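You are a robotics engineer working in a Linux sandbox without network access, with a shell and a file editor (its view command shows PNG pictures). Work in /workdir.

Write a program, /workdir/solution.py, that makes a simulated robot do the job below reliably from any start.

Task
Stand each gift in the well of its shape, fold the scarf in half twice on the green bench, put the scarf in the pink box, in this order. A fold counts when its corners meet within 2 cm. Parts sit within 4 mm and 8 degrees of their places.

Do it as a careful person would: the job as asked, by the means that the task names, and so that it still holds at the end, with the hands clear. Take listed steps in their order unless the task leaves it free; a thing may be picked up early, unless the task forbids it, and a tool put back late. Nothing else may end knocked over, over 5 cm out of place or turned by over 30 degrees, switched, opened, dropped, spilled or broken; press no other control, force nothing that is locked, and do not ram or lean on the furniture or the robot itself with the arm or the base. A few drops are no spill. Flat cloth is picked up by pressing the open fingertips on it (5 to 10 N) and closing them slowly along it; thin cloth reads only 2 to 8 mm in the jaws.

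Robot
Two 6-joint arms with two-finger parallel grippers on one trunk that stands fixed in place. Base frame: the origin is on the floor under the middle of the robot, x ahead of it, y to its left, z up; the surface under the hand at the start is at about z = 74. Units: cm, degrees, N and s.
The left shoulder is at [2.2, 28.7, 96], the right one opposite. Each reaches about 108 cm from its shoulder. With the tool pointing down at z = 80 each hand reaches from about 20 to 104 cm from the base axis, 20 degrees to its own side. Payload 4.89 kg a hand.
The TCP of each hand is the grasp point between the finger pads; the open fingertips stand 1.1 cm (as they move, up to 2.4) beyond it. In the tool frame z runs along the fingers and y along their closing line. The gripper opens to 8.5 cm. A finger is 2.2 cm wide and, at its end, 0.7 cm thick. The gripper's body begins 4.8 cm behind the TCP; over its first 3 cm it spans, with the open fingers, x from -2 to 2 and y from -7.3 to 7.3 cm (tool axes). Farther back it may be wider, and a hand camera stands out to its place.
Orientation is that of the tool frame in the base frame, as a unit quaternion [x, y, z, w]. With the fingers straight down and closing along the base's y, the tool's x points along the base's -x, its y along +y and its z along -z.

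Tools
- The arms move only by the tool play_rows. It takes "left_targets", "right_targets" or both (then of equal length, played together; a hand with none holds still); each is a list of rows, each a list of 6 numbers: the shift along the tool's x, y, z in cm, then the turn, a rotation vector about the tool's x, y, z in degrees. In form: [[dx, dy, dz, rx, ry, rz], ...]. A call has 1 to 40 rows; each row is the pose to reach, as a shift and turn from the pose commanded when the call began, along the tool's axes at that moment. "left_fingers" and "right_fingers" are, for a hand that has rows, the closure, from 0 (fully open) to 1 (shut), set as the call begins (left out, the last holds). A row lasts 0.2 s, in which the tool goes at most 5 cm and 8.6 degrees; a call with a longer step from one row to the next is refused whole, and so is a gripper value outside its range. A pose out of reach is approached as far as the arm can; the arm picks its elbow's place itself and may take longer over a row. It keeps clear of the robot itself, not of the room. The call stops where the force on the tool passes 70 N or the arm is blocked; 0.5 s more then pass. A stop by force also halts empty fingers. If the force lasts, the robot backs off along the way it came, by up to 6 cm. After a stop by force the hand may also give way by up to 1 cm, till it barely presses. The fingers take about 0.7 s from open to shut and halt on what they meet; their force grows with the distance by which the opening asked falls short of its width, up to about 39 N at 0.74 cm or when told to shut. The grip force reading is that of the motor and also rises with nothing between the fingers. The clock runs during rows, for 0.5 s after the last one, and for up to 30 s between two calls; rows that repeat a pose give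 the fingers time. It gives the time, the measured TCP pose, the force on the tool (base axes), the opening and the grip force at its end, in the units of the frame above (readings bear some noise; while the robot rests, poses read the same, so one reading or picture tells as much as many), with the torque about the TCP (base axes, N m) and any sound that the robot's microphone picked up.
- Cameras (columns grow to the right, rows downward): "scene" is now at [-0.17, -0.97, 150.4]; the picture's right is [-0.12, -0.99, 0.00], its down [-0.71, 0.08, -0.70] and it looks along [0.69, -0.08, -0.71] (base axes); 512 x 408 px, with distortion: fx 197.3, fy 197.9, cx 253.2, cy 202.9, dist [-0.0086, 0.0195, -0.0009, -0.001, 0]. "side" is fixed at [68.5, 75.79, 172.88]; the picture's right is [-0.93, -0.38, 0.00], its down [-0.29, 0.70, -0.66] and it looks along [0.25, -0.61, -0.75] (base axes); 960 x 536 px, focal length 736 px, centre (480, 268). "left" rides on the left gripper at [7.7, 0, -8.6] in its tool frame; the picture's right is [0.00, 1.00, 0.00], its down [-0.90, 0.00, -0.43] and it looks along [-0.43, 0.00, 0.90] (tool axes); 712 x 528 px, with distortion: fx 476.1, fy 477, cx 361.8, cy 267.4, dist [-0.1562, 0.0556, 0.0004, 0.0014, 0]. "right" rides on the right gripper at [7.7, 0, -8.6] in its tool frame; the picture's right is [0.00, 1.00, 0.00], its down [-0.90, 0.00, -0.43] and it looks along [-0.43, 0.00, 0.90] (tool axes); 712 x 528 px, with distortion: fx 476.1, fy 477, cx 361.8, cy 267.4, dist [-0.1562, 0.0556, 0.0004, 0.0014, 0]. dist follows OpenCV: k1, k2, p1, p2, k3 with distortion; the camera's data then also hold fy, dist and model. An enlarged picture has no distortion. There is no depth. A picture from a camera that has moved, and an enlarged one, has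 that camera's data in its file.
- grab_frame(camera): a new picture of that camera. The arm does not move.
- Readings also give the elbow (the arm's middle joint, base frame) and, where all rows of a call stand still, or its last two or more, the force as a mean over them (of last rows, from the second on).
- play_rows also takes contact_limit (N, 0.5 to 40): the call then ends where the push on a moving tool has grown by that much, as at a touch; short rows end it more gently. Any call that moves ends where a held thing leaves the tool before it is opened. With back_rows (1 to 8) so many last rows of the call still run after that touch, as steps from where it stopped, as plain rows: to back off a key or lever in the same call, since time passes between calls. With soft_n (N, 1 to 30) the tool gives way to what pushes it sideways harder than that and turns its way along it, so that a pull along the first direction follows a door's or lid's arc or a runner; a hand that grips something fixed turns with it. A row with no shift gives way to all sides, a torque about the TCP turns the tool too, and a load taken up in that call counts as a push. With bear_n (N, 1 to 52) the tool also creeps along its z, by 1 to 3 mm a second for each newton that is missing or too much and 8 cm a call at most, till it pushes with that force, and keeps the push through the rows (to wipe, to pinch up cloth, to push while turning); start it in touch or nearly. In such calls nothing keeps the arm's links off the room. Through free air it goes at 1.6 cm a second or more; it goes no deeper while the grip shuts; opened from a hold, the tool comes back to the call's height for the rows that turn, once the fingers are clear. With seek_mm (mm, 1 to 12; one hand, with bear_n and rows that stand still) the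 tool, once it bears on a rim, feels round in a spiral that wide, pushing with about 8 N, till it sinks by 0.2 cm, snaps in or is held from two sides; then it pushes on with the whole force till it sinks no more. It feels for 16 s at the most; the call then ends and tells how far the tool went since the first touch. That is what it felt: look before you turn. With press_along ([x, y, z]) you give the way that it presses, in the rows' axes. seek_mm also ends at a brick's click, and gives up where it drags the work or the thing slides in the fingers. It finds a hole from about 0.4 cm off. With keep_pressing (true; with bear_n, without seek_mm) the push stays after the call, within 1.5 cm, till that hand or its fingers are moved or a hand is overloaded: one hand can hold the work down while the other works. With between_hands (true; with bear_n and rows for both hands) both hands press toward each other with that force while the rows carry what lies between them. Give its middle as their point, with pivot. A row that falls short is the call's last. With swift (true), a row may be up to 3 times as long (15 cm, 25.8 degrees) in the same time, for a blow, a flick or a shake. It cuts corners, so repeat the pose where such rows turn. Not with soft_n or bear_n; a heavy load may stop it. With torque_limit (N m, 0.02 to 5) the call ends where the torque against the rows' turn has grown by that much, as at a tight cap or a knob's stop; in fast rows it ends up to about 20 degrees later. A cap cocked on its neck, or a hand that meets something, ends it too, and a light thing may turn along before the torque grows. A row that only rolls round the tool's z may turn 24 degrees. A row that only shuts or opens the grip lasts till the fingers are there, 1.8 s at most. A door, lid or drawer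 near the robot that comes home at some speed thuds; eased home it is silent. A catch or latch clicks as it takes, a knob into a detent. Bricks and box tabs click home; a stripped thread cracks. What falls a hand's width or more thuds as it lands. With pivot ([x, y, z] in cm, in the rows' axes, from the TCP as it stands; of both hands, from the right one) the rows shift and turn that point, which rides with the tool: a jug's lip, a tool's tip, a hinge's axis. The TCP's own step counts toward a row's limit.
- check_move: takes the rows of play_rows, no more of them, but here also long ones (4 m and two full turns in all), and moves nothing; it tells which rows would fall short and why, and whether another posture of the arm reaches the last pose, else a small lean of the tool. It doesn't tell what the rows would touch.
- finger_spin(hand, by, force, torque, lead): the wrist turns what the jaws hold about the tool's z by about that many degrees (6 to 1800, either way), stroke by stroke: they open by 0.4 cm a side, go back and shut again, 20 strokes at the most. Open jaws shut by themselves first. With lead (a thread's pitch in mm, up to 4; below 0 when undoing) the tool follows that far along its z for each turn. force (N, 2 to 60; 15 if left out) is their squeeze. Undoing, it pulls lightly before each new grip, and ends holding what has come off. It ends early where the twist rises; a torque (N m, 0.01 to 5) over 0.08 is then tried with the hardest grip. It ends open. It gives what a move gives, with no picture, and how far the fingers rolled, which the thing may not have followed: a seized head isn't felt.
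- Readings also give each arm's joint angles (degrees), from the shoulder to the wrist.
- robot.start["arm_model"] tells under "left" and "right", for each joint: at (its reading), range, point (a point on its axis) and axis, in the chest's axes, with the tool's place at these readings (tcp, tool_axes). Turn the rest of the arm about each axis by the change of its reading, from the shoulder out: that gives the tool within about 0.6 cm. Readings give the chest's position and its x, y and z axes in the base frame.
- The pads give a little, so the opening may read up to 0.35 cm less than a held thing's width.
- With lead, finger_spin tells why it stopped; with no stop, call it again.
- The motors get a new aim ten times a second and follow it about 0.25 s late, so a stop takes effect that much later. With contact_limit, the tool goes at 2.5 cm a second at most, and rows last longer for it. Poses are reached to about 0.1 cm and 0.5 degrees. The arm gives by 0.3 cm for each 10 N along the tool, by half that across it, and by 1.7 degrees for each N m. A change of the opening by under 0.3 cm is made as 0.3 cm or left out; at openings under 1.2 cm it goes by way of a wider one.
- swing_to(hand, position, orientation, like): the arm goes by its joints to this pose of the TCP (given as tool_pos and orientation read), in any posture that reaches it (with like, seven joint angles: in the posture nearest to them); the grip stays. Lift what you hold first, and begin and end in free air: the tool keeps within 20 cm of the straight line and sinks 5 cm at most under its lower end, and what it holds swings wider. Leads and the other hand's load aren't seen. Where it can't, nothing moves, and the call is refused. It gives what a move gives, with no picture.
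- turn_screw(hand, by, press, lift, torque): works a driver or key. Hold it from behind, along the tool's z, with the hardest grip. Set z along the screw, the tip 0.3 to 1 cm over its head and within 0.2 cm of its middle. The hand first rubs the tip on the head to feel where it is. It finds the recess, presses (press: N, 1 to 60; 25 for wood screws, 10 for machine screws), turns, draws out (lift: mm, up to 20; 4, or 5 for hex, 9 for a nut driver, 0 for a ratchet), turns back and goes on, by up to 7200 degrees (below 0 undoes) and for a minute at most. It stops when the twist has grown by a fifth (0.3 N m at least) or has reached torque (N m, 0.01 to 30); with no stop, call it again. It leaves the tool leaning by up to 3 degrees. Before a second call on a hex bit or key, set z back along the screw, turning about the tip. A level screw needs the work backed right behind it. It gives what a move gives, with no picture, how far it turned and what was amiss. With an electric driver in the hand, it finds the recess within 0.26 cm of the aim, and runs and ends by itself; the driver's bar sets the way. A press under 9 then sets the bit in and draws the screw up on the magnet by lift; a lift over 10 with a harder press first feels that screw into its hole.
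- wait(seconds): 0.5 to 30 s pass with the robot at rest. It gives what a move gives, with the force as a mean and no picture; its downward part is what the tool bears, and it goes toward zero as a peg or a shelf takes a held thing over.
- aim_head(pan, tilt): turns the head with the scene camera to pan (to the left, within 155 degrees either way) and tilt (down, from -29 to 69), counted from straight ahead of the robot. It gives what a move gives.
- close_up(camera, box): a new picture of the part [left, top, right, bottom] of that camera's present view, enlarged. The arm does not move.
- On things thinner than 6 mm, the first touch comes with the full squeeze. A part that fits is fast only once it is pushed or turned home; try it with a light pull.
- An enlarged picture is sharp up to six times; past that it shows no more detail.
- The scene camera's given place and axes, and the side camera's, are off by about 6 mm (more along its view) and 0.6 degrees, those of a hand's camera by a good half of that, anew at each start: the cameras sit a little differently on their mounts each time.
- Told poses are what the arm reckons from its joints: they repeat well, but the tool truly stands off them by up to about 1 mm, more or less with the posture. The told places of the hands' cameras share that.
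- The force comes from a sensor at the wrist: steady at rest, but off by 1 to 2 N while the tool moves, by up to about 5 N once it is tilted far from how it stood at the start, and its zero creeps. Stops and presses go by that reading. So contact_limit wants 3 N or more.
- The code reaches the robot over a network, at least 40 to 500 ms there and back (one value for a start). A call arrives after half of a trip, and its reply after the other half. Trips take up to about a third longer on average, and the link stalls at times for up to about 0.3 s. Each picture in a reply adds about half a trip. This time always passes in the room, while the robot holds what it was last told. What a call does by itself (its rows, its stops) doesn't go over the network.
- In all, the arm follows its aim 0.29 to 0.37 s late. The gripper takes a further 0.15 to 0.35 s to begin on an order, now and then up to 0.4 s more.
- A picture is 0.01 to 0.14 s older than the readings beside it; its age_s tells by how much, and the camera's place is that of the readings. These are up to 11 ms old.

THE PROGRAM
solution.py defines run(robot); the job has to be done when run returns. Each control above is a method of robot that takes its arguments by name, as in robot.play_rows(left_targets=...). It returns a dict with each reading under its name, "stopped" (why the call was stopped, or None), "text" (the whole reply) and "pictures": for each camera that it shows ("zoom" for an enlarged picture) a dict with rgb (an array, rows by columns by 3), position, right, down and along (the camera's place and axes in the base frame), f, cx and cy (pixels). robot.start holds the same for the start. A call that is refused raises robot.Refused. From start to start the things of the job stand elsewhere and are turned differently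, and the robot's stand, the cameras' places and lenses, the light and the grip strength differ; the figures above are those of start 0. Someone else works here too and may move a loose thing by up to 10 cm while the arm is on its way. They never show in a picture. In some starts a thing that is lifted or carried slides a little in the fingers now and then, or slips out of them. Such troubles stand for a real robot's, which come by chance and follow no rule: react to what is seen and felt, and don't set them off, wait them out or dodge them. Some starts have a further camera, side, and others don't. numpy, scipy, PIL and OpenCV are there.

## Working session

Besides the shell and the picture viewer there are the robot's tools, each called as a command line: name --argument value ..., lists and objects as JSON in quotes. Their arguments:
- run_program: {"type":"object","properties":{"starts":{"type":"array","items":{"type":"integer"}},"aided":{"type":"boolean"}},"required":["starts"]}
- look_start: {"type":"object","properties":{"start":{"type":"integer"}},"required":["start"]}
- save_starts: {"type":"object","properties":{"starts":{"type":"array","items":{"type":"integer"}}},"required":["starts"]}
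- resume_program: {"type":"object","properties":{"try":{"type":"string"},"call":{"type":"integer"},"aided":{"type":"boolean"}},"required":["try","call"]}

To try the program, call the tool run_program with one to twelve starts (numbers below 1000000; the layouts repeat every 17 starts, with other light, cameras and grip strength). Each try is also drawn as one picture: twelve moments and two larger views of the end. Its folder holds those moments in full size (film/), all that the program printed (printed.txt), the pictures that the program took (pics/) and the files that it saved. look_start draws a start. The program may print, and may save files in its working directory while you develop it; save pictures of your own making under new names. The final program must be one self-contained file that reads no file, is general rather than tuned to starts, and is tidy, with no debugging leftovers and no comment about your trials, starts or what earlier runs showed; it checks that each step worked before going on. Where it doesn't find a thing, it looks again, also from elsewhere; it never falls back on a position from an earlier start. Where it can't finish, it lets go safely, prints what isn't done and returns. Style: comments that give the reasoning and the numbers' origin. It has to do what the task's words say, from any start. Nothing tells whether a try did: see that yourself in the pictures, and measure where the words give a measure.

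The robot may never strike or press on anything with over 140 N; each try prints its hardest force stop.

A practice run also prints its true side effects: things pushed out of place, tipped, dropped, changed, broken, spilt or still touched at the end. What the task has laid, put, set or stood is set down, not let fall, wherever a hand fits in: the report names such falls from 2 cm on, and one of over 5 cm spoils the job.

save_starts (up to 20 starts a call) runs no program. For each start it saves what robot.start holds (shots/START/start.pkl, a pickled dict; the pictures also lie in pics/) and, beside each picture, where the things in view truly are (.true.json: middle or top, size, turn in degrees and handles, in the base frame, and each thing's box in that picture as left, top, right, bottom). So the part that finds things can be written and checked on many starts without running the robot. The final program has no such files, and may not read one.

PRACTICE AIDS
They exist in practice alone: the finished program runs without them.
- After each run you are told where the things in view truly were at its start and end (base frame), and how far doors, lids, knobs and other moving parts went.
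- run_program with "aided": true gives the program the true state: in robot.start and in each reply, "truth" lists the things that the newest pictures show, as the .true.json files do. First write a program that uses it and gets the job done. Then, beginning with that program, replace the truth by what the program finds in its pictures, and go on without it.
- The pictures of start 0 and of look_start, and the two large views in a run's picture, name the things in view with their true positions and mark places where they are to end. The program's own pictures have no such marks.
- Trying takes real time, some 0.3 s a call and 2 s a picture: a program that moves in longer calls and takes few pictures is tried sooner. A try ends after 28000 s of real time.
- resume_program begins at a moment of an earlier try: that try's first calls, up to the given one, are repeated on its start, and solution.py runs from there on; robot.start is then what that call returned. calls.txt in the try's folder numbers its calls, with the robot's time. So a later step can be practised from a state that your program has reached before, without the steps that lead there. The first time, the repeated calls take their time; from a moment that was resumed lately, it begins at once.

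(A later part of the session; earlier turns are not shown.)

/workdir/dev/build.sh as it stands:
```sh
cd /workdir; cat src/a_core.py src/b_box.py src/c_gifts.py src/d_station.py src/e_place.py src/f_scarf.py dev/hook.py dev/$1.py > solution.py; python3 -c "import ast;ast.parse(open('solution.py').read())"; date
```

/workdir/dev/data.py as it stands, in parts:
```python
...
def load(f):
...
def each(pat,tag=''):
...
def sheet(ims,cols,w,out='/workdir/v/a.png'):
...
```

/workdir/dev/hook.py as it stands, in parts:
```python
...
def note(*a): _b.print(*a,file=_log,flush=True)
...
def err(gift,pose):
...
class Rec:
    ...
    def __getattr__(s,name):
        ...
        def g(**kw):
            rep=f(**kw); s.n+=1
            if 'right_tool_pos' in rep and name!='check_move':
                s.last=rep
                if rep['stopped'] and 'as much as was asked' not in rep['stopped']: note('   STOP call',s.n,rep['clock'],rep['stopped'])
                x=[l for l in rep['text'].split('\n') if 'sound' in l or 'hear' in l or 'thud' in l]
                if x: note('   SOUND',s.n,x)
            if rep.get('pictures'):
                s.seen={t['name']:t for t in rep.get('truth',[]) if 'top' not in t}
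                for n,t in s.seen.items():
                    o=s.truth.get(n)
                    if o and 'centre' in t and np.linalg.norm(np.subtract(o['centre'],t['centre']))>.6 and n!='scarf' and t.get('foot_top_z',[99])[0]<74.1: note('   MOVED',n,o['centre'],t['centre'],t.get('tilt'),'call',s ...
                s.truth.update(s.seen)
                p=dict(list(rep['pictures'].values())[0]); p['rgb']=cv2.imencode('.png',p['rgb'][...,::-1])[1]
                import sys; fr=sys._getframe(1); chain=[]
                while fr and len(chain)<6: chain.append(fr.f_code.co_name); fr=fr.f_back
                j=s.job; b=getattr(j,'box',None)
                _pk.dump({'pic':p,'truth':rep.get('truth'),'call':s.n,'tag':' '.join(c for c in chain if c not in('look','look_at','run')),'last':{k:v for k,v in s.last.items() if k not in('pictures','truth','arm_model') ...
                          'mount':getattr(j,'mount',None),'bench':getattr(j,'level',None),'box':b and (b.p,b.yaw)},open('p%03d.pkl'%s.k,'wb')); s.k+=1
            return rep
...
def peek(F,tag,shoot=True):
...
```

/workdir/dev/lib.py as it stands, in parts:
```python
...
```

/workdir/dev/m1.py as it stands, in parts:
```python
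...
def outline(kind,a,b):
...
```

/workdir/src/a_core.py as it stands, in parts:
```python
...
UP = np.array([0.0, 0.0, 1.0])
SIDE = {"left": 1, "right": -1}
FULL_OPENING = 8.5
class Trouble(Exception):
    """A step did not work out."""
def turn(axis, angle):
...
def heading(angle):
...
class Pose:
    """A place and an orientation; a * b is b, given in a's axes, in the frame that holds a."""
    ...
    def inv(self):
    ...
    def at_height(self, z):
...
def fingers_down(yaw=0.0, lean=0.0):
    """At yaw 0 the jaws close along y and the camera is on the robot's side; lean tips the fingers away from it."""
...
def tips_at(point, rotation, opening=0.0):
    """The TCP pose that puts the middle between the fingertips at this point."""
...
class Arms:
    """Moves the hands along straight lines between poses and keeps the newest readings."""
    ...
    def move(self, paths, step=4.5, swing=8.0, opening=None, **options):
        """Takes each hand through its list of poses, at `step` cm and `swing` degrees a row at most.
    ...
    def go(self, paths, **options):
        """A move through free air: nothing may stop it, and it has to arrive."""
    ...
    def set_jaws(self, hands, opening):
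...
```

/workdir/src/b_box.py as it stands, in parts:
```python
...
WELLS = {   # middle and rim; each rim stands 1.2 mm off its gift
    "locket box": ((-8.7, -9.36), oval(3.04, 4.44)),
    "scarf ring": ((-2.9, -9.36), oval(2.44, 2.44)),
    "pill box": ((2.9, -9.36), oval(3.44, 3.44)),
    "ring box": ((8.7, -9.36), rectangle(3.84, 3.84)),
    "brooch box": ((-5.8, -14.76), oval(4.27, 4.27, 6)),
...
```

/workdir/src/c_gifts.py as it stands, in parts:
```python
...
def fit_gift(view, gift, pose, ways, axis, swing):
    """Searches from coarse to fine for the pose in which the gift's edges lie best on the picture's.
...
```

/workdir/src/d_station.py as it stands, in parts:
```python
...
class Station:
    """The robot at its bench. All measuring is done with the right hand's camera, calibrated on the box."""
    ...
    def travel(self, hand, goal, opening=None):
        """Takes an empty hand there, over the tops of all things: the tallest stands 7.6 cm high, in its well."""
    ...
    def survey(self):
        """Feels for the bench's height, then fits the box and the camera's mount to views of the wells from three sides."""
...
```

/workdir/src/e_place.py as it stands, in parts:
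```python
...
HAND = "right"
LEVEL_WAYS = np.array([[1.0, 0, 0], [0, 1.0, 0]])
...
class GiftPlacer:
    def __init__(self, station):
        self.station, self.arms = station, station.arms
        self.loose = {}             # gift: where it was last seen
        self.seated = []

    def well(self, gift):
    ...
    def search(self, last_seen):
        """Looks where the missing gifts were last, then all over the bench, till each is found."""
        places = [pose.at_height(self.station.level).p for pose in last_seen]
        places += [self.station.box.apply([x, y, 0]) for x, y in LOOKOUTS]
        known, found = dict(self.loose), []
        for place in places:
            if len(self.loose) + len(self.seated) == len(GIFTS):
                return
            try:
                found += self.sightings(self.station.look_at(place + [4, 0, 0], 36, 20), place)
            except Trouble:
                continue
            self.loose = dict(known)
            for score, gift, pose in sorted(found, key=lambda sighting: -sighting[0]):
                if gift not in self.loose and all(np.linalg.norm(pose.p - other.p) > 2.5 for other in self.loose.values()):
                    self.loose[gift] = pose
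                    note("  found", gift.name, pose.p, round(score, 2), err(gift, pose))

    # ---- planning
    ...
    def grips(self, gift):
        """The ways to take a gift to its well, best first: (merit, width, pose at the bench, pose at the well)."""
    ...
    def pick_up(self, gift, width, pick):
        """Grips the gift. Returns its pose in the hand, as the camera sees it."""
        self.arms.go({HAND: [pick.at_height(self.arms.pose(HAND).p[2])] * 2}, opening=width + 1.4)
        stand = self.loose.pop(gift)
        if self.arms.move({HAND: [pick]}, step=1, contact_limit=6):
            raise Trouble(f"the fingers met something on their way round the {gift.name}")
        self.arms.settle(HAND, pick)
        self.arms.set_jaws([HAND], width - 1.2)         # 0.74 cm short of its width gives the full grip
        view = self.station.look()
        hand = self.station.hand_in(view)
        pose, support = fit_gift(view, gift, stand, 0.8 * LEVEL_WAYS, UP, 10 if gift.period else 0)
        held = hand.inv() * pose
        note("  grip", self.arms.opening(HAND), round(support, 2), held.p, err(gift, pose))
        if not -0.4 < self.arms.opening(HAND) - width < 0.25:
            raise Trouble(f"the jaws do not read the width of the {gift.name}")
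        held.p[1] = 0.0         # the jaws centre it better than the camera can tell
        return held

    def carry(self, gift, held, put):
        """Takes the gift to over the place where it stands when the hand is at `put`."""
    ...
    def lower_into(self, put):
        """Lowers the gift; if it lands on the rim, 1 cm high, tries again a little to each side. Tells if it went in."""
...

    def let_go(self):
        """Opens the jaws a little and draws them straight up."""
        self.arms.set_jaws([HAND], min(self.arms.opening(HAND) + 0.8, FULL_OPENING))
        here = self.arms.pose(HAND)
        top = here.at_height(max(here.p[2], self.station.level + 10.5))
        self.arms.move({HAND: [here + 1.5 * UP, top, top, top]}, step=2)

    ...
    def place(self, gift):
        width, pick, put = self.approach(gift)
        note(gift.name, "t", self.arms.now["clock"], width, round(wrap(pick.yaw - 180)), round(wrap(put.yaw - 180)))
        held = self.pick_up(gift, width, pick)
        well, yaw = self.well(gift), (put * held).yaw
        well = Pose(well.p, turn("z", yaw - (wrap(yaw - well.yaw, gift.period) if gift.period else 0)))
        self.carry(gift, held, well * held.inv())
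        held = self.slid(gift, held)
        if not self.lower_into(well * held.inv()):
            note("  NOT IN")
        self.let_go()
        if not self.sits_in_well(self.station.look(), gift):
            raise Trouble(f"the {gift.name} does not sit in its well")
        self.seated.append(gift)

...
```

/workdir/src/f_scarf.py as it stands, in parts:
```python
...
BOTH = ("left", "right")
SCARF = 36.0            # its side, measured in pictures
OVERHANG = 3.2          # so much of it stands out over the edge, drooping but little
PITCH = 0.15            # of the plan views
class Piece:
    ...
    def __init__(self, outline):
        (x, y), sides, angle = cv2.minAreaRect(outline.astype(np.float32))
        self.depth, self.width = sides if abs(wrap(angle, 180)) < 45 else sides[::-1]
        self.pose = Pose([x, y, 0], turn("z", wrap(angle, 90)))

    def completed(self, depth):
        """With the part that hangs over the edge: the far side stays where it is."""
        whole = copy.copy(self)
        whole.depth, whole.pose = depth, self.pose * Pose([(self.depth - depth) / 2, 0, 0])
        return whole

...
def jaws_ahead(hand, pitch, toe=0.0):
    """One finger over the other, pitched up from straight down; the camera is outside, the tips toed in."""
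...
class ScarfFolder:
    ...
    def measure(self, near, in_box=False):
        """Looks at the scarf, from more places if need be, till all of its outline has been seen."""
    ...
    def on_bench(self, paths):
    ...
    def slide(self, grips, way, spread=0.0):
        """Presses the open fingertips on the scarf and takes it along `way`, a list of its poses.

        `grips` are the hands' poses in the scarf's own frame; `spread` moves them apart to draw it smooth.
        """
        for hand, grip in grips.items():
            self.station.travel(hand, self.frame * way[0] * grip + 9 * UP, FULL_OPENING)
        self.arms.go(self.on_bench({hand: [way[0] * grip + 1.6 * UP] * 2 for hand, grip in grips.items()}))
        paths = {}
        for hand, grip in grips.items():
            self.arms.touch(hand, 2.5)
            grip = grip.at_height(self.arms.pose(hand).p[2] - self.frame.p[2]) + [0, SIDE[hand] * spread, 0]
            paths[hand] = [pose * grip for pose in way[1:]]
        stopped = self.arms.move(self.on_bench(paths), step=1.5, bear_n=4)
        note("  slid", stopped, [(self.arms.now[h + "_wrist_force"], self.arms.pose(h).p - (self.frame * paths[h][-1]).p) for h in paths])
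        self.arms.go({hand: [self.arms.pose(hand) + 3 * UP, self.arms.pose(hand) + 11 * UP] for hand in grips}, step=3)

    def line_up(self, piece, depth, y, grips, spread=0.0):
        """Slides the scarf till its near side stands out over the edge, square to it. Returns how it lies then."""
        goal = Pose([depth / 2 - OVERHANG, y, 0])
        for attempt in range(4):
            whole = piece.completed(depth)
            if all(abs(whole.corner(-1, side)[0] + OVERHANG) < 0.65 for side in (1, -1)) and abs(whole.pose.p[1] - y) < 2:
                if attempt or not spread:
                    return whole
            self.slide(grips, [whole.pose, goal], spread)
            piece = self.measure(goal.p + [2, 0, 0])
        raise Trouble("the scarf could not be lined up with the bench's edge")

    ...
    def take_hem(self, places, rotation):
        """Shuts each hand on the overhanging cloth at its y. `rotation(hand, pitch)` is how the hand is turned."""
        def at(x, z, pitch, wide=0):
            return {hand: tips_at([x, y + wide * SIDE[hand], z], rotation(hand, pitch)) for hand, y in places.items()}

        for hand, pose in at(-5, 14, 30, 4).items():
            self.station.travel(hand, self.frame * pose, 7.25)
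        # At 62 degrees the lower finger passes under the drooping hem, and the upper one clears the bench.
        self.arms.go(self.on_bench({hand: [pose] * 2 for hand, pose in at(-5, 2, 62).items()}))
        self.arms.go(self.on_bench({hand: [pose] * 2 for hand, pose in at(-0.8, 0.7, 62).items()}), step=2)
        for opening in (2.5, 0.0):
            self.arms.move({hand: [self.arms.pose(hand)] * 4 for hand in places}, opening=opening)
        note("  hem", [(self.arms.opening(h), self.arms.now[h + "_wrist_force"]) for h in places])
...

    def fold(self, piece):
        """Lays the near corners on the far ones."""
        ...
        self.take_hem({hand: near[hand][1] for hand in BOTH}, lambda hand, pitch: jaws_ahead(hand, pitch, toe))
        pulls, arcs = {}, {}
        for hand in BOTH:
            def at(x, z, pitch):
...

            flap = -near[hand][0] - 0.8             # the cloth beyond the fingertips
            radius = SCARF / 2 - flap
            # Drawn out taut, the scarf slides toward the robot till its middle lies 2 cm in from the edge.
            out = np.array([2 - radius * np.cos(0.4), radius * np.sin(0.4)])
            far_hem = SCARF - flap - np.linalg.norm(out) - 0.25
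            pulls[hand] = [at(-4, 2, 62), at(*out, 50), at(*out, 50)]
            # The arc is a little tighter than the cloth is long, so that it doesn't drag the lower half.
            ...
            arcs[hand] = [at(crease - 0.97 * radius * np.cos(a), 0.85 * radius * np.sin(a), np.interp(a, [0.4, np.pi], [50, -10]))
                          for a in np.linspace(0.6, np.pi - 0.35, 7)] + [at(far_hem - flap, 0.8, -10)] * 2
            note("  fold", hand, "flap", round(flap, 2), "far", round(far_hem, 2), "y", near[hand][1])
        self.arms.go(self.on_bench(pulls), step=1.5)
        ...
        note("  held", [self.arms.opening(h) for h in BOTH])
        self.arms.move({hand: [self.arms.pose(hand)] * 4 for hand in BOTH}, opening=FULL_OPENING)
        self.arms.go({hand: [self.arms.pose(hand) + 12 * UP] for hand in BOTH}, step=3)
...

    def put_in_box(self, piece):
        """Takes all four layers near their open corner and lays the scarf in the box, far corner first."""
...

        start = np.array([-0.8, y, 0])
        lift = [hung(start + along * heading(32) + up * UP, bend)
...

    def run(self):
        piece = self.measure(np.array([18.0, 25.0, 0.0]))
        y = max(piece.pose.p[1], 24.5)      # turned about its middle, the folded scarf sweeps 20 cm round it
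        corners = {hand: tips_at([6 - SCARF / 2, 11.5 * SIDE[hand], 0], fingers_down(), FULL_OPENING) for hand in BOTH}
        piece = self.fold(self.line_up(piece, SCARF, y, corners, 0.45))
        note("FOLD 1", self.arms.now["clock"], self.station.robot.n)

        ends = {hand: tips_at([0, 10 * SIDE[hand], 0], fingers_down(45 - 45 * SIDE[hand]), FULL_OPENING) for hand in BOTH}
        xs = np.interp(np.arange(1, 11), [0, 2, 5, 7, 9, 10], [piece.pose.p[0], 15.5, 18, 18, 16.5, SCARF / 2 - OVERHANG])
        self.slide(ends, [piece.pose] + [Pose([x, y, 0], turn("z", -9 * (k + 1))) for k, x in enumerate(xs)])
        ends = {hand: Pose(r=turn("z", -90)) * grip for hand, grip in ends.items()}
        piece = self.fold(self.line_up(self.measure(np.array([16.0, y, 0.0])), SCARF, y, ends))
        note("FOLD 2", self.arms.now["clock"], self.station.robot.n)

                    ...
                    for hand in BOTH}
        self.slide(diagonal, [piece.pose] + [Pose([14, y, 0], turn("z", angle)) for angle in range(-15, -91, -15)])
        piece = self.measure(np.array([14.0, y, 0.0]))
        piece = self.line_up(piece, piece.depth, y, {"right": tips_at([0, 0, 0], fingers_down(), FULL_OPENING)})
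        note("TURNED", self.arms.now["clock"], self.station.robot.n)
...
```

View /workdir/v/a.png

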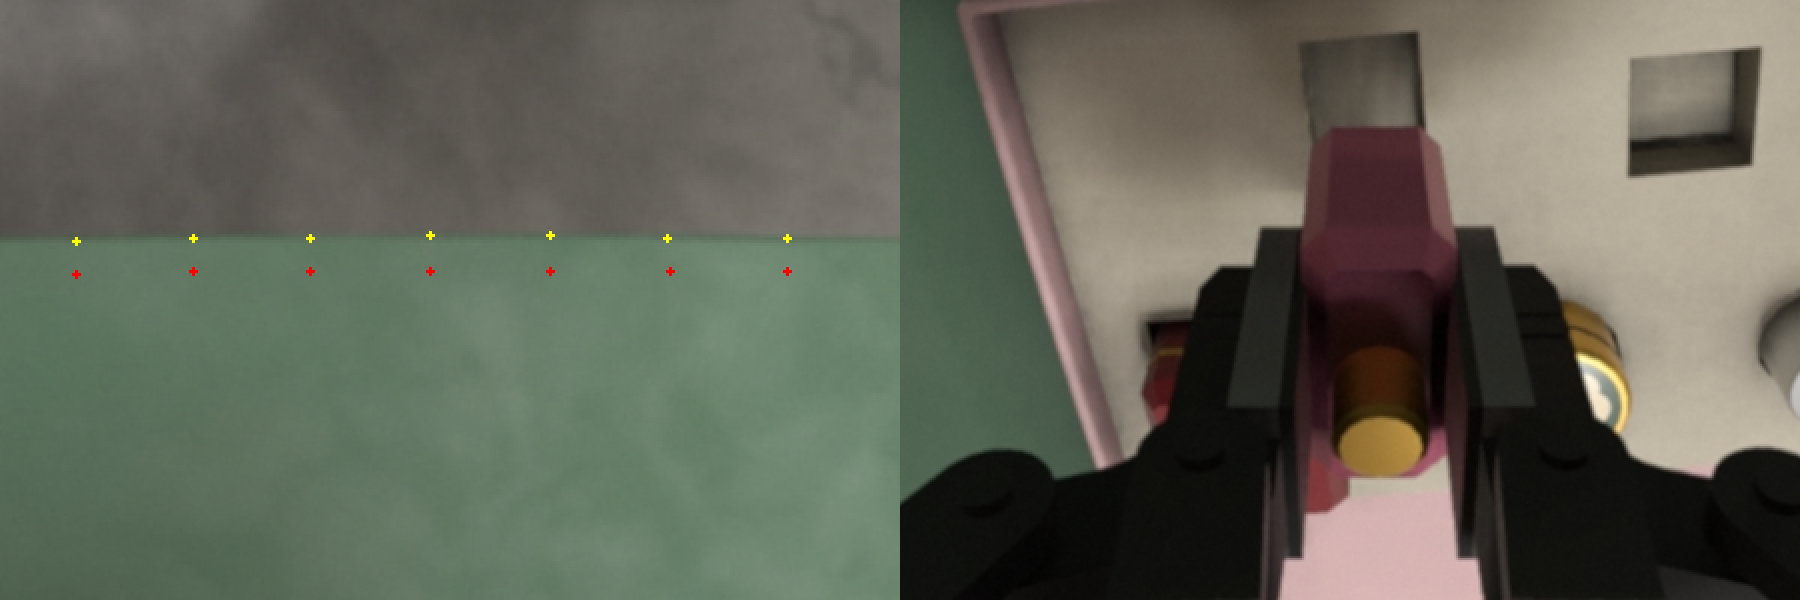

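```bash
cd /workdir && grep -A3 "left the tool; the commanded" runs/022_start*/log.txt | grep "found\|MOVED" | cut -c1-140; python3 - <<'E'
s=open('src/f_scarf.py').read()
s=s.replace('OVERHANG = 3.2 ','OVERHANG = 2.4 ')
s=s.replace('''        """With the part that hangs over the edge: the far side stays where it is."""
        whole = copy.copy(self)
        whole.depth, whole.pose = depth, self.pose * Pose([(self.depth - depth) / 2, 0, 0])
''','''        """At its true depth. What is missing hangs over the edge; what is too much is a ripple, seen at a slant."""
        whole = copy.copy(self)
        whole.depth, whole.pose = depth, self.pose * Pose([-abs(self.depth - depth) / 2, 0, 0])
''')
s=s.replace('at(-5, 14, 30, 4)','at(-4.2, 14, 30, 4)').replace('at(-5, 2, 62)','at(-4.2, 2, 62)').replace('at(-0.8, 0.7, 62)','at(0, 0.7, 62)')
s=s.replace('flap = -near[hand][0] - 0.8 ','flap = -near[hand][0]       ').replace('np.array([2 - radius','np.array([2.8 - radius').replace('lies 2 cm in from','lies some 2.5 cm in from').replace('at(-4, 2, 62), at(*out','at(-3.2, 2, 62), at(*out')
s=s.replace('start = np.array([-0.8, y, 0])','start = np.array([0, y, 0])')
s=s.replace('''            self.slide(grips, [whole.pose, goal], spread)
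''','''            self.slide(grips(1 if goal.p[0] > whole.pose.p[0] else -1), [whole.pose, goal], spread)
''').replace('+ OVERHANG) < 0.65','+ OVERHANG) < 0.55')
s=s.replace('''        corners = {hand: tips_at([6 - SCARF / 2, 11.5 * SIDE[hand], 0], fingers_down(), FULL_OPENING) for hand in BOTH}
''','''        def corners(lead):
            return {hand: tips_at([12 * lead, 11.5 * SIDE[hand], 0], fingers_down(), FULL_OPENING) for hand in BOTH}

''')
s=s.replace('SCARF, y, ends))','SCARF, y, lambda lead: ends))').replace('y, {"right": tips_at([0, 0, 0], fingers_down(), FULL_OPENING)})','y, lambda lead: {"right": tips_at([0, 0, 0], fingers_down(), FULL_OPENING)})')
s=s.replace('15.5, 18, 18, 16.5,','16.3, 18.8, 18.8, 17.3,').replace('Pose([14, y, 0], turn("z", angle))','Pose([14.5, y, 0], turn("z", angle))')
open('src/f_scarf.py','w').write(s)
s=open('src/e_place.py').read()
s=s.replace('''        pose, support = fit_gift(view, gift, stand, 0.8 * LEVEL_WAYS, UP, 10 if gift.period else 0)
        held = hand.inv() * pose
''','''        # The jaws centre and square it better than the camera could tell; only its place along them is left to see.
        held = pick.inv() * stand
        pose, support = fit_gift(view, gift, (hand * held).at_height(stand.p[2]), [0.8 * heading(hand.yaw)], UP, 0)
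        held = hand.inv() * pose
''').replace('''        held.p[1] = 0.0         # the jaws centre it better than the camera can tell
''','')
s=s.replace('''        if not self.lower_into(well * held.inv()):
            note("  NOT IN")
''','''        if not self.lower_into(well * held.inv()):
            self.put_back(gift, held)
            raise Trouble(f"the {gift.name} did not go into its well")
''')
s=s.replace('''    def let_go(self):''','''    def put_back(self, gift, held):
        """Sets the gift down where it first stood; there it rights itself for a new grip."""
        here = self.arms.pose(HAND)
        put = here + (self.first_seen[gift].p - (here * held).p)
        self.carry(gift, held, put)
        self.arms.move({HAND: [put + -1.0 * UP]}, step=0.3, contact_limit=4)

    def let_go(self):''')
s=s.replace('''        self.seated = []
''','''        self.first_seen = {}
        self.seated = []
''').replace('''            self.loose[gift] = pose
            if np.linalg.norm(pose.p - was.p)''','''            self.loose[gift] = pose
            self.first_seen.setdefault(gift, pose)
            if np.linalg.norm(pose.p - was.p)''')
s=s.replace('''                    note("  found", gift.name, pose.p, round(score, 2), err(gift, pose))
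''','''                    if len(known) + len(self.seated): note("  found", gift.name, pose.p, round(score, 2), err(gift, pose))
''')
open('src/e_place.py','w').write(s)
E
cat > dev/g4.py <<'E'
def run(robot):
    R=Rec(robot); S=Station(R); R.job=S; S.survey()
    try: ScarfFolder(S).run()
    except Trouble as e: note('TROUBLE',e,R.n); R.grab_frame(camera='scene')
E
sh dev/build.sh g4
```

```text
runs/022_start0/log.txt-  found pill box [ 79.56 -18.27  74.41] 0.56 err [-0.04  0.03  0.01] tilt 0
runs/022_start0/log.txt-  found scarf ring [ 79.6  -28.79  76.21] 0.52 err [0.   0.01 0.01] tilt 0
runs/022_start15/log.txt-  found scarf ring [ 73.14 -32.89  74.36] 0.57 err [-0.06  0.01 -0.04] tilt 0
runs/022_start15/log.txt-   MOVED lipstick case [62.1, -62.8, 77.2] [73.4, -67.9, 77.2] 0 call 193 pic 35
runs/022_start15/log.txt-  found lipstick case [ 73.36 -67.9   73.96] 0.59 err [-0.04  0.   -0.04] tilt 0
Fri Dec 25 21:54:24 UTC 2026
```

run_program --starts '[3,15]' --aided true

```text
start 3: the program ran to its end; ended at 114 s after 66 calls; force stops 0; side effects: none; picture: runs/023_start3/film.png
truly, at the start (base frame, cm): ring box middle [68.6, -27.8, 75.5], turned -161.0 degrees; scent bottle middle [68.8, -18.6, 76.2], turned 99.0 degrees; pill box middle [66.8, -12.3, 75.2], turned 74.0 degrees; lipstick case middle [89.1, -63.3, 77.2], turned -77.0 degrees; scarf ring middle [81.7, -55.9, 75.2], turned 116.0 degrees; brooch box middle [76.6, -67.1, 75.4], turned 72.0 degrees; locket box middle [67.1, -51.1, 75.3], turned -157.0 degrees; scarf middle [91.5, 10.9, 74.1], its own corners [[71.7, 26.4, 74.0], [75.4, -8.6, 74.0], [111.3, -4.9, 74.0], [107.5, 30.4, 74.0]], 100% lying open; green bench top [97.7, -27.5, 74.0], turned -90.0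 degrees; pink box top [89.0, -27.5, 74.4], turned -90.0 degrees
truly, at the end (base frame, cm): ring box middle [68.6, -27.8, 75.5], turned -161.0 degrees; scent bottle middle [68.8, -18.6, 76.2], turned 99.0 degrees; pill box middle [66.8, -12.3, 75.2], turned 74.0 degrees; lipstick case middle [89.1, -63.3, 77.2], turned -77.0 degrees; scarf ring middle [81.7, -55.9, 75.2], turned 116.0 degrees; brooch box middle [76.6, -67.1, 75.4], turned 72.0 degrees; locket box middle [67.1, -51.1, 75.3], turned -157.0 degrees; scarf middle [78.1, 10.9, 74.1], its own corners [[95.8, 2.7, 75.4], [60.7, 3.0, 76.1], [60.2, 2.0, 73.8], [96.1, 2.5, 74.0]], 52% lying open; green bench top [97.7, -27.5, 74.0], turned -90.0 degrees; pink box top [89.0, -27.5, 74.4], turned -90.0 degrees; folded teal t-shirt middle [84.4, 52.3, 77.1], turned -89.0 degrees; folded teal t-shirt middle [83.6, 52.9, 79.2], turned -91.0 degrees; folded teal t-shirt middle [84.2, 52.7, 75.0], turned -89.0 degrees

start 15: the program ran to its end; ended at 259 s after 132 calls; force stops 0; side effects: none; picture: runs/023_start15/film.png
truly, at the start (base frame, cm): ring box middle [65.9, -25.6, 75.5], turned -100.0 degrees; scent bottle middle [67.2, -41.6, 76.2], turned -25.0 degrees; pill box middle [65.1, -19.4, 75.2], turned 89.0 degrees; lipstick case middle [62.1, -62.8, 77.2], turned -160.0 degrees; scarf ring middle [60.2, -24.2, 75.2], turned -157.0 degrees; brooch box middle [71.2, -62.4, 75.4], turned -141.0 degrees; locket box middle [65.0, -32.8, 75.3], turned 157.0 degrees; scarf middle [81.3, 4.7, 74.1], its own corners [[59.6, 17.4, 74.0], [68.0, -16.8, 74.0], [103.0, -8.2, 74.0], [94.5, 26.2, 74.0]], 100% lying open; green bench top [92.8, -32.5, 74.0], turned -90.0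 degrees; pink box top [84.0, -32.5, 74.4], turned -90.0 degrees
truly, at the end (base frame, cm): ring box middle [65.9, -25.6, 75.5], turned -100.0 degrees; scent bottle middle [67.2, -41.6, 76.2], turned -25.0 degrees; pill box middle [65.2, -19.5, 75.2], turned 89.0 degrees; lipstick case middle [62.1, -62.8, 77.2], turned -160.0 degrees; scarf ring middle [60.2, -24.2, 75.2], turned -157.0 degrees; brooch box middle [71.2, -62.4, 75.4], turned -141.0 degrees; locket box middle [65.0, -32.8, 75.3], turned 157.0 degrees; scarf middle [80.6, -31.1, 75.5], its own corners [[88.9, -40.6, 75.8], [91.2, -40.9, 76.4], [90.1, -41.8, 77.4], [66.1, -22.5, 74.3]], 30% lying open; green bench top [92.8, -32.5, 74.0], turned -90.0 degrees; pink box top [84.0, -32.5, 74.4], turned -90.0 degrees; pink box middle [84.0, -38.5, 75.5], turned -90.0 degrees; folded teal t-shirt middle [78.6, 48.0, 79.2], turned -91.0 degrees; folded teal t-shirt middle [79.3, 47.4, 77.1], turned -89.0 degrees; folded teal t-shirt middle [79.2, 47.7, 75.0], turned -89.0 degrees
```

```bash
cd /workdir; for s in 3 15; do echo "== $s"; cat runs/023_start$s/log.txt | grep -v "^  slid None" | cut -c1-170; done
```

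```text
== 3
cal [ 89.   -33.4   73.94] -0.055622313463947005 [ 0.1   0.27  0.    0.24 -0.06 -0.01] 0.9777542372881356 73.94
edge 62.64862271104537 -15.045214678061598 0.0 0.0
   MOVED folded teal t-shirt [84.4, 52.3, 77.1] [84.2, 52.7, 75.0] 0 call 20 pic 5
  piece [29.52 26.01] 6.0 37.09 35.25 views 2
     true [[9.1, 41.4, 0.1], [12.8, 6.4, 0.1], [48.7, 10.1, 0.1], [44.9, 45.4, 0.1]] d [35.2, 50.5, 36.0, 36.1, 50.5, 35.5] top 1.6
  piece [16.82 26.  ] 0.0 33.15 35.7 views 2
     true [[-2.4, 43.9, -0.7], [-2.4, 8.1, -0.6], [33.3, 7.9, 0.1], [33.5, 43.9, 0.1]] d [35.8, 50.7, 35.9, 35.7, 50.7, 36.0] top 0.5
  hem [(0.15, [-1.0, -1.1, 0.0]), (0.15, [1.8, 1.5, 0.7])]
  fold left flap 2.6 far 20.28 y 41.8499870300293
  fold right flap 2.6 far 20.28 y 10.14999771118164
     pulled [[-13.2, 43.4, 7.5], [-13.2, 8.4, 7.6], [20.5, 7.8, 0.1], [20.7, 43.8, 0.1]] d [35.0, 49.6, 34.7, 34.5, 49.6, 36.0] top 7.6
     over [[18.0, 43.4, 3.3], [18.0, 8.4, 3.2], [20.4, 7.8, 0.1], [20.6, 43.8, 0.1]] d [35.0, 35.8, 4.1, 4.0, 35.6, 36.0] top 3.3
  held [0.15, 0.15]
   MOVED folded teal t-shirt [83.6, 52.9, 79.2] [84.2, 52.7, 75.0] 0 call 57 pic 11
  piece [11.72 26.  ] 0.0 18.15 36.3 views 1
     true [[20.0, 43.5, 1.9], [19.8, 8.4, 2.1], [20.4, 7.8, 0.1], [20.6, 43.8, 0.1]] d [35.1, 35.7, 1.9, 2.2, 35.5, 36.0] top 2.1
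FOLD 1 93.9 57
TROUBLE the left hand did not get to [ 48.  48. 102.] 65
== 15
cal [ 83.91 -38.4   73.96] 0.0914112492535985 [-0.39  0.15  0.3  -0.31 -0.63 -0.05] 0.9819915254237288 73.96
edge 57.557921010035095 -20.045643352050973 0.0 0.0
  piece [24.09 24.88] 14.0 36.73 35.3 views 2
     true [[2.1, 37.4, 0.0], [10.5, 3.2, 0.0], [45.5, 11.8, 0.0], [37.0, 46.2, 0.0]] d [35.2, 50.4, 36.0, 36.0, 50.5, 35.4] top 1.5
  piece [16.83 24.88] 0.0 33.15 35.85 views 2
     true [[-2.3, 42.7, -0.8], [-2.2, 6.8, -0.7], [33.6, 6.8, 0.0], [33.5, 42.8, 0.0]] d [35.9, 50.8, 35.8, 35.8, 50.7, 36.0] top 0.3
  hem [(0.17, [0.0, 0.1, 3.5]), (0.17, [0.8, -1.2, -0.4])]
  fold left flap 2.6 far 20.28 y 40.79999923706055
  fold right flap 2.6 far 20.28 y 8.950000762939453
     pulled [[-13.3, 42.2, 7.5], [-13.1, 7.2, 7.5], [20.5, 6.8, 0.0], [20.4, 42.8, 0.0]] d [35.0, 49.5, 34.5, 34.4, 49.5, 36.0] top 7.5
     over [[18.1, 42.2, 3.0], [18.0, 7.0, 3.0], [20.6, 6.8, 0.0], [20.4, 42.8, 0.0]] d [35.2, 35.6, 3.8, 4.0, 36.0, 36.0] top 3.0
  held [0.17, 0.17]
   MOVED folded teal t-shirt [78.6, 48.0, 79.2] [79.2, 47.7, 75.0] 0 call 56 pic 11
  piece [11.5  24.88] 0.0 18.0 36.15 views 1
     true [[20.2, 42.3, 1.1], [19.8, 7.1, 1.9], [20.6, 6.8, 0.0], [20.4, 42.8, 0.0]] d [35.2, 35.5, 1.2, 2.1, 35.8, 36.0] top 1.9
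FOLD 1 100.2 56
  piece [16.9  24.92] 0.8 33.54 17.91 views 2
     true [[33.1, 16.1, 0.6], [-2.0, 16.5, 1.7], [-2.2, 15.6, -0.4], [33.7, 16.0, 0.0]] d [35.1, 35.3, 0.9, 2.3, 35.7, 35.9] top 1.7
  hem [(0.17, [0.0, 0.6, 4.0]), (0.17, [1.0, -0.9, -0.9])]
  fold left flap 2.45 far 20.28 y 31.613501655605084
  fold right flap 2.21 far 20.28 y 17.705962741793222
     pulled [[19.7, 15.6, 1.0], [-13.5, 16.3, 7.6], [-13.5, 15.6, 7.5], [20.2, 15.5, 0.0]] d [33.9, 33.8, 1.1, 0.7, 34.6, 34.5] top 8.1
     over [[20.2, 15.8, 0.1], [18.5, 16.2, 2.8], [18.5, 15.6, 3.0], [20.2, 15.4, 0.0]] d [3.2, 3.4, 0.4, 0.6, 3.4, 3.5] top 3.1
  held [0.17, 0.17]
   MOVED folded teal t-shirt [78.6, 48.0, 79.2] [79.2, 47.7, 75.0] 0 call 87 pic 16
  piece [12.7  24.41] 2.9 17.99 18.31 views 1
     true [[21.2, 15.8, 0.0], [21.7, 16.4, 0.5], [21.7, 15.8, 0.9], [21.1, 15.5, 0.0]] d [0.9, 1.0, 0.3, 0.7, 1.2, 1.1] top 1.8
FOLD 2 167.8 87
  piece [14.17 25.47] 2.5 18.11 18.0 views 1
     true [[5.9, 16.6, 0.1], [6.1, 16.1, 0.0], [5.5, 16.1, 0.0], [6.1, 16.5, 0.0]] d [0.5, 0.6, 0.2, 0.6, 0.4, 0.7] top 2.2
  piece [ 8.27 25.1 ] 0.0 16.05 18.0 views 1
     true [[-0.7, 16.2, -0.1], [-1.3, 16.0, -0.1], [-2.3, 16.4, -0.3], [1.7, 16.2, 0.0]] d [0.6, 1.6, 2.4, 1.1, 3.0, 4.0] top 2.2
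  piece [ 8.05 25.02] 0.0 15.6 18.15 views 1
     true [[-1.0, 16.0, -0.1], [-1.7, 15.9, -0.2], [-2.7, 16.3, -0.4], [1.4, 16.1, 0.0]] d [0.7, 1.8, 2.4, 1.1, 3.1, 4.1] top 2.2
TURNED 224.0 116
  hem [(0.17, [1.0, -0.8, 0.5])]
     hang [[12.2, 23.7, 26.0], [11.9, 24.1, 26.9], [11.4, 25.0, 27.6], [1.3, 16.4, 0.2]] d [1.0, 2.2, 28.9, 1.2, 29.7, 30.4] top 27.6
     laid [[31.1, -20.4, 2.2], [34.2, -19.5, 3.1], [33.6, -19.7, 4.4], [8.6, -2.4, 0.3]] d [3.4, 3.4, 28.9, 1.4, 30.9, 30.7] top 5.1
  held 0.17
  piece [ 23.38 -11.21] -8.0 24.56 18.38 views 1
     true [[31.4, -20.6, 1.8], [33.7, -20.9, 2.4], [32.6, -21.8, 3.4], [8.6, -2.5, 0.3]] d [2.4, 2.3, 29.1, 1.7, 31.2, 31.0] top 5.1
DONE 259.0
```

```bash
cd /workdir && tail -8 runs/023_start3/calls.txt | cut -c1-260; ls runs/023_start3/film runs/023_start3/pics | head -40; cd dev; python3 - <<'E'
from lib import *
ims=[d['pic']['rgb'] for d in each('023_start15','measure')]
ims=[ims[4][60:400,130:600],ims[7][100:340,230:560],ims[8][100:340,230:560]]
f=sorted(glob.glob('/workdir/runs/023_start3/film/*'))
ims+=[cv2.imread(x)[...,::-1] for x in f[-4:-1]]
sheet(ims,3,640)
E
```

```text
59 101.0 s play_rows
60 102.2 s play_rows
61 104.3 s play_rows
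62 106.4 s play_rows
63 111.4 s play_rows
64 113.1 s play_rows
65 114.0 s play_rows
66 114.0 s grab_frame
runs/023_start3/film:
00_0s.png
01_12s.png
02_28s.png
03_35s.png
04_46s.png
05_62s.png
06_74s.png
07_82s.png
08_90s.png
09_97s.png
10_111s.png
11_114s.png

runs/023_start3/pics:
000_left.json
000_left.png
000_right.json
000_right.png
000_scene.json
000_scene.png
000_side.json
000_side.png
005_right.json
005_right.png
011_right.json
011_right.png
014_right.json
014_right.png
016_right.json
016_right.png
020_right.json
020_right.png
024_right.json
024_right.png
030_right.json
030_right.png
044_right.json
044_right.png
049_right.json
```

View /workdir/v/a.png

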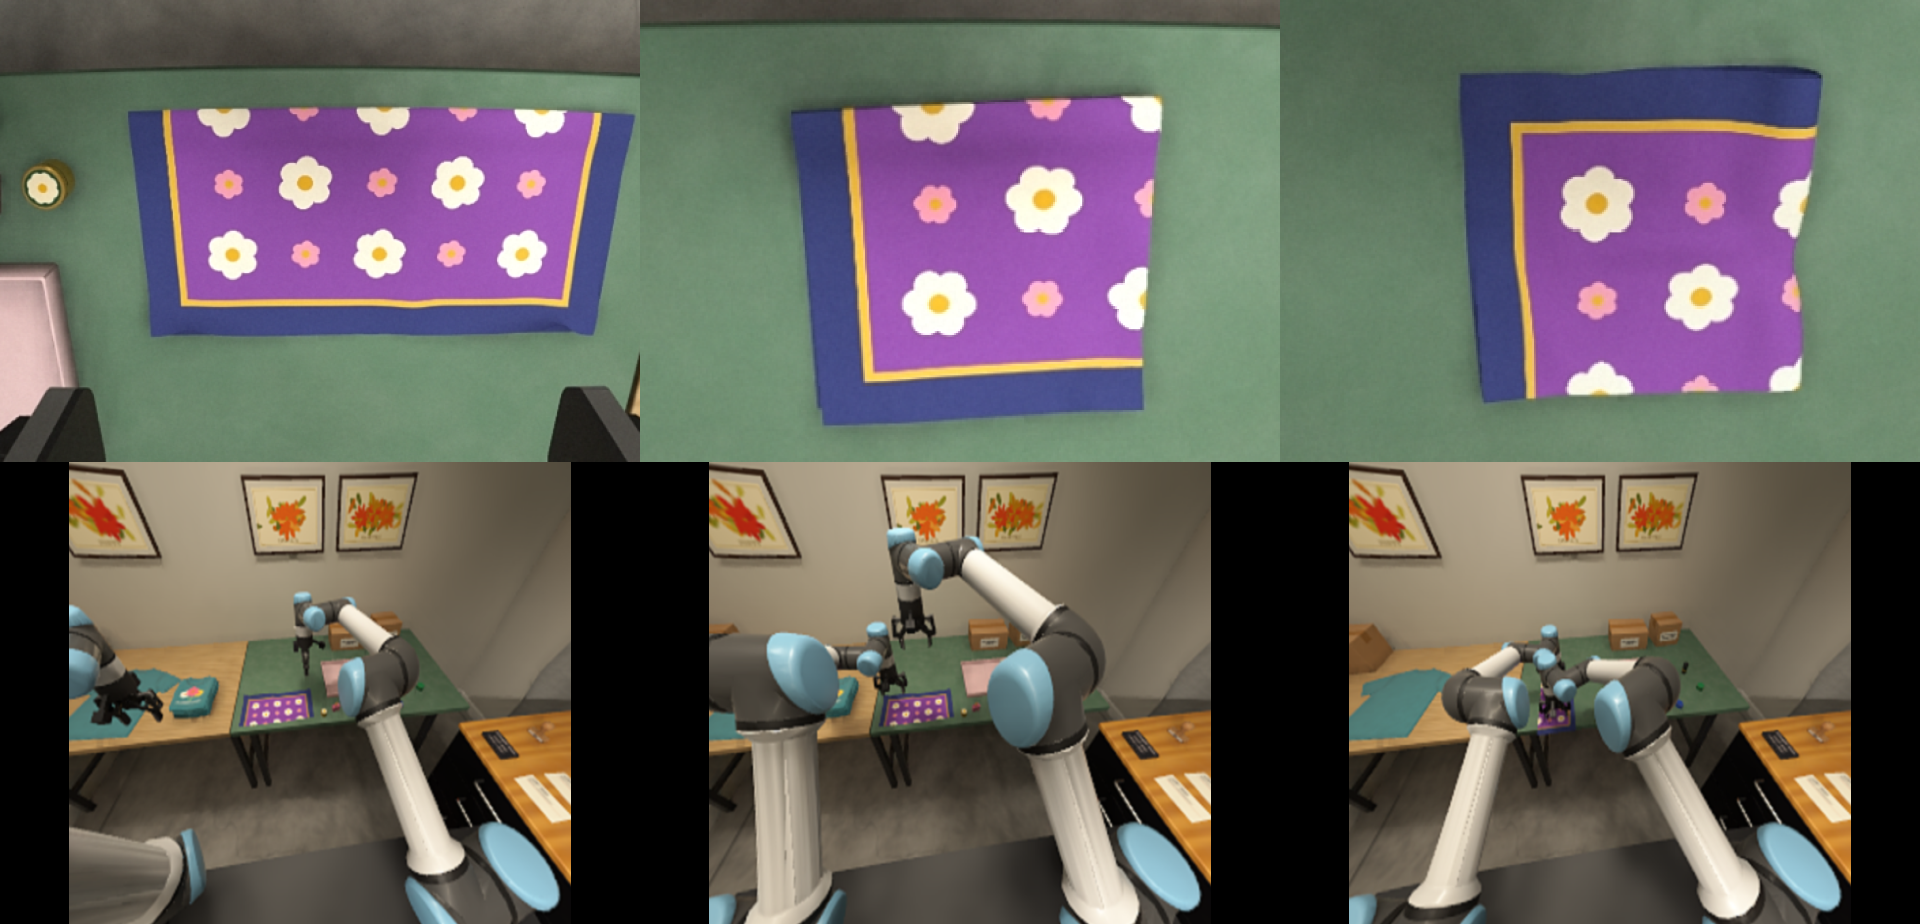

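```bash
cd /workdir && python3 - <<'E'
s=open('src/f_scarf.py').read()
s=s.replace('''        for hand, grip in grips.items():
            self.station.travel(hand, self.frame * way[0] * grip + 9 * UP, FULL_OPENING)
''','''        for hand in ("right", "left"):
            self.station.travel(hand, self.frame * way[0] * grips[hand] + 10 * UP, FULL_OPENING)
''').replace('''        self.arms.go({hand: [self.arms.pose(hand) + 3 * UP, self.arms.pose(hand) + 11 * UP] for hand in grips}, step=3)
''','''        self.hands_off()

    def hands_off(self):
        """Lifts both hands and parts them, so that neither arm is in the other's way."""
        shifts = {hand: ([0, 0, 3], [0, 0, 11], [0, 10 * SIDE[hand], 13]) for hand in BOTH}
        self.arms.go({hand: [self.arms.pose(hand) + shift for shift in shifts[hand]] for hand in BOTH}, step=3)
''').replace('''        for hand, pose in at(-4.2, 14, 30, 4).items():
''','''        for hand, pose in reversed(at(-4.2, 14, 30, 4).items()):
''')
s=s.replace('''        pulls, arcs = {}, {}
''','''        pulls, arcs, corners = {}, {}, {}
''').replace('[at(far_hem - flap, 0.8, -10)] * 2\n','''[at(far_hem - flap, 1.0, -10)] * 2
            corners[hand] = at(far_hem - 1.2, 0, 0) + [0, 0.7 * SIDE[hand], 0]
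''')
a=s.index('        self.arms.move({hand: [self.arms.pose(hand)] * 4 for hand in BOTH}, opening=FULL_OPENING)'); b=s.index('    def put_in_box')
s=s[:a]+'''        self.release(corners)
        return self.measure(np.array([11, piece.pose.p[1], 0]))

    def release(self, corners):
        """Lets go. The corners keep the bend that the jaws gave them, so the shut fingers pat them flat."""
        self.arms.move({hand: [self.arms.pose(hand)] * 4 for hand in BOTH}, opening=FULL_OPENING)
        self.arms.go(self.on_bench({hand: [corners[hand] + [-2, 0, 5]] for hand in BOTH}), step=2)
        peek(self, "released")
        self.arms.set_jaws(BOTH, 0.0)
        self.arms.go(self.on_bench({hand: [corners[hand] + [-2, 0, 2.5], corners[hand] + UP] for hand in BOTH}), step=1)
        self.arms.move({hand: [self.arms.pose(hand)] * 6 for hand in BOTH}, bear_n=3)
        note("  pat", [(self.arms.now[h + "_wrist_force"], self.arms.pose(h).p - (self.frame * corners[h]).p) for h in BOTH])
        self.hands_off()

'''+s[b:]
s=s.replace('''        (x, y), sides, angle = cv2.minAreaRect(outline.astype(np.float32))
''','''        (x, y), sides, angle = cv2.minAreaRect(outline.astype(np.float32))
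        sides = np.add(sides, PITCH)            # the outline runs through the middles of the outermost cells
''')
a=s.index('    def run(self):')
s=s[:a]+'''    def first_fold(self):
        piece = self.measure(np.array([18.0, 25.0, 0.0]))
        y = max(piece.pose.p[1], 24.5)      # turned about its middle, the folded scarf sweeps 20 cm round it

        def corners(lead):
            return {hand: tips_at([12 * lead, 11.5 * SIDE[hand], 0], fingers_down(), FULL_OPENING) for hand in BOTH}

        return self.fold(self.line_up(piece, SCARF, y, corners, 0.45))

    def quarter_turn(self, piece, grips, xs):
        """Turns the piece clockwise till its left side is the far one; its middle passes through `xs` meanwhile."""
        shares, y = np.linspace(0, 1, 11), piece.pose.p[1]
        xs = np.interp(shares, np.linspace(0, 1, len(xs) + 2), [piece.pose.p[0], *xs, piece.width / 2 - OVERHANG])
        self.slide(grips, [Pose([x, y, 0], turn("z", piece.pose.yaw * (1 - share) - 90 * share)) for x, share in zip(xs, shares)])
        turned = {hand: Pose(r=turn("z", -90)) * grip for hand, grip in grips.items()}
        return self.line_up(self.measure(np.array([piece.width / 2, y, 0])), piece.width, y, lambda lead: turned)

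    def second_fold(self, piece):
        ends = {hand: tips_at([0, 10 * SIDE[hand], 0], fingers_down(45 - 45 * SIDE[hand]), FULL_OPENING) for hand in BOTH}
        piece.width = SCARF
        return self.fold(self.quarter_turn(piece, ends, (16.3, 18.4, 18.8, 18.0)))

    def pack(self, piece):
        grips = {"left": tips_at([0, 6.0, 0], turn("x", -22) * fingers_down(-75), FULL_OPENING),
                 "right": tips_at([0, -4.4, 0], turn("x", 22) * fingers_down(90), FULL_OPENING)}
        piece = self.quarter_turn(piece, grips, (11.8, 10.6, 9.0))
        note("TURNED", self.arms.now["clock"], self.station.robot.n)
        self.put_in_box(piece)

    def run(self):
        piece = self.first_fold()
        note("FOLD 1", self.arms.now["clock"], self.station.robot.n)
        piece = self.second_fold(piece)
        note("FOLD 2", self.arms.now["clock"], self.station.robot.n)
        self.pack(piece)
        note("DONE", self.arms.now["clock"])
'''
open('src/f_scarf.py','w').write(s)
s=open('dev/hook.py').read()
s=s.replace("and n!='scarf' and","and n in WELLS and")
s+='''def restore(robot,run):
    import glob,re
    R=Rec(robot); R.start.setdefault('truth',[]); S=Station.__new__(Station); R.job=S; S.robot=R; S.arms=Arms(R)
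    d=_pk.load(open(sorted(glob.glob(f'/workdir/runs/{run}/p[0-9]*.pkl'))[-1],'rb')); S.mount=d['mount']; S.level=d['bench']; S.box=Pose(d['box'][0],turn('z',d['box'][1]))
    F=ScarfFolder.__new__(ScarfFolder); F.station=S; F.arms=S.arms
    e=[l for l in open(f'/workdir/runs/{run}/log.txt') if l.startswith('edge')][-1]; note(e.strip()); x,y,sl=map(float,e.split()[1:4]); F.frame=Pose([x-PITCH/2,y,S.level],turn('z',-np.degrees(np.arctan(sl))))
    return R,S,F
'''
open('dev/hook.py','w').write(s)
E
cat > dev/g5.py <<'E'
def run(robot):
    R,S,F=restore(robot,'023_start3')
    try:
        F.release({h:tips_at([20.28-1.2,26+SIDE[h]*16.55,0],jaws_ahead(h,0)) for h in BOTH})
        p=F.second_fold(F.measure(np.array([11,26.,0]))); note('FOLD 2',R.n); F.pack(p)
    except Trouble as e: note('TROUBLE',e,R.n); R.grab_frame(camera='scene')
E
sh dev/build.sh g5; sed -n 44,53p runs/023_start3/calls.txt
```

```text
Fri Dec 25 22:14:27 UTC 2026
44 67.9 s play_rows
45 69.4 s play_rows
46 71.7 s play_rows
47 73.7 s play_rows
48 76.6 s play_rows
49 76.7 s grab_frame
50 82.2 s play_rows
51 82.2 s grab_frame
52 84.8 s play_rows
53 86.4 s play_rows
```

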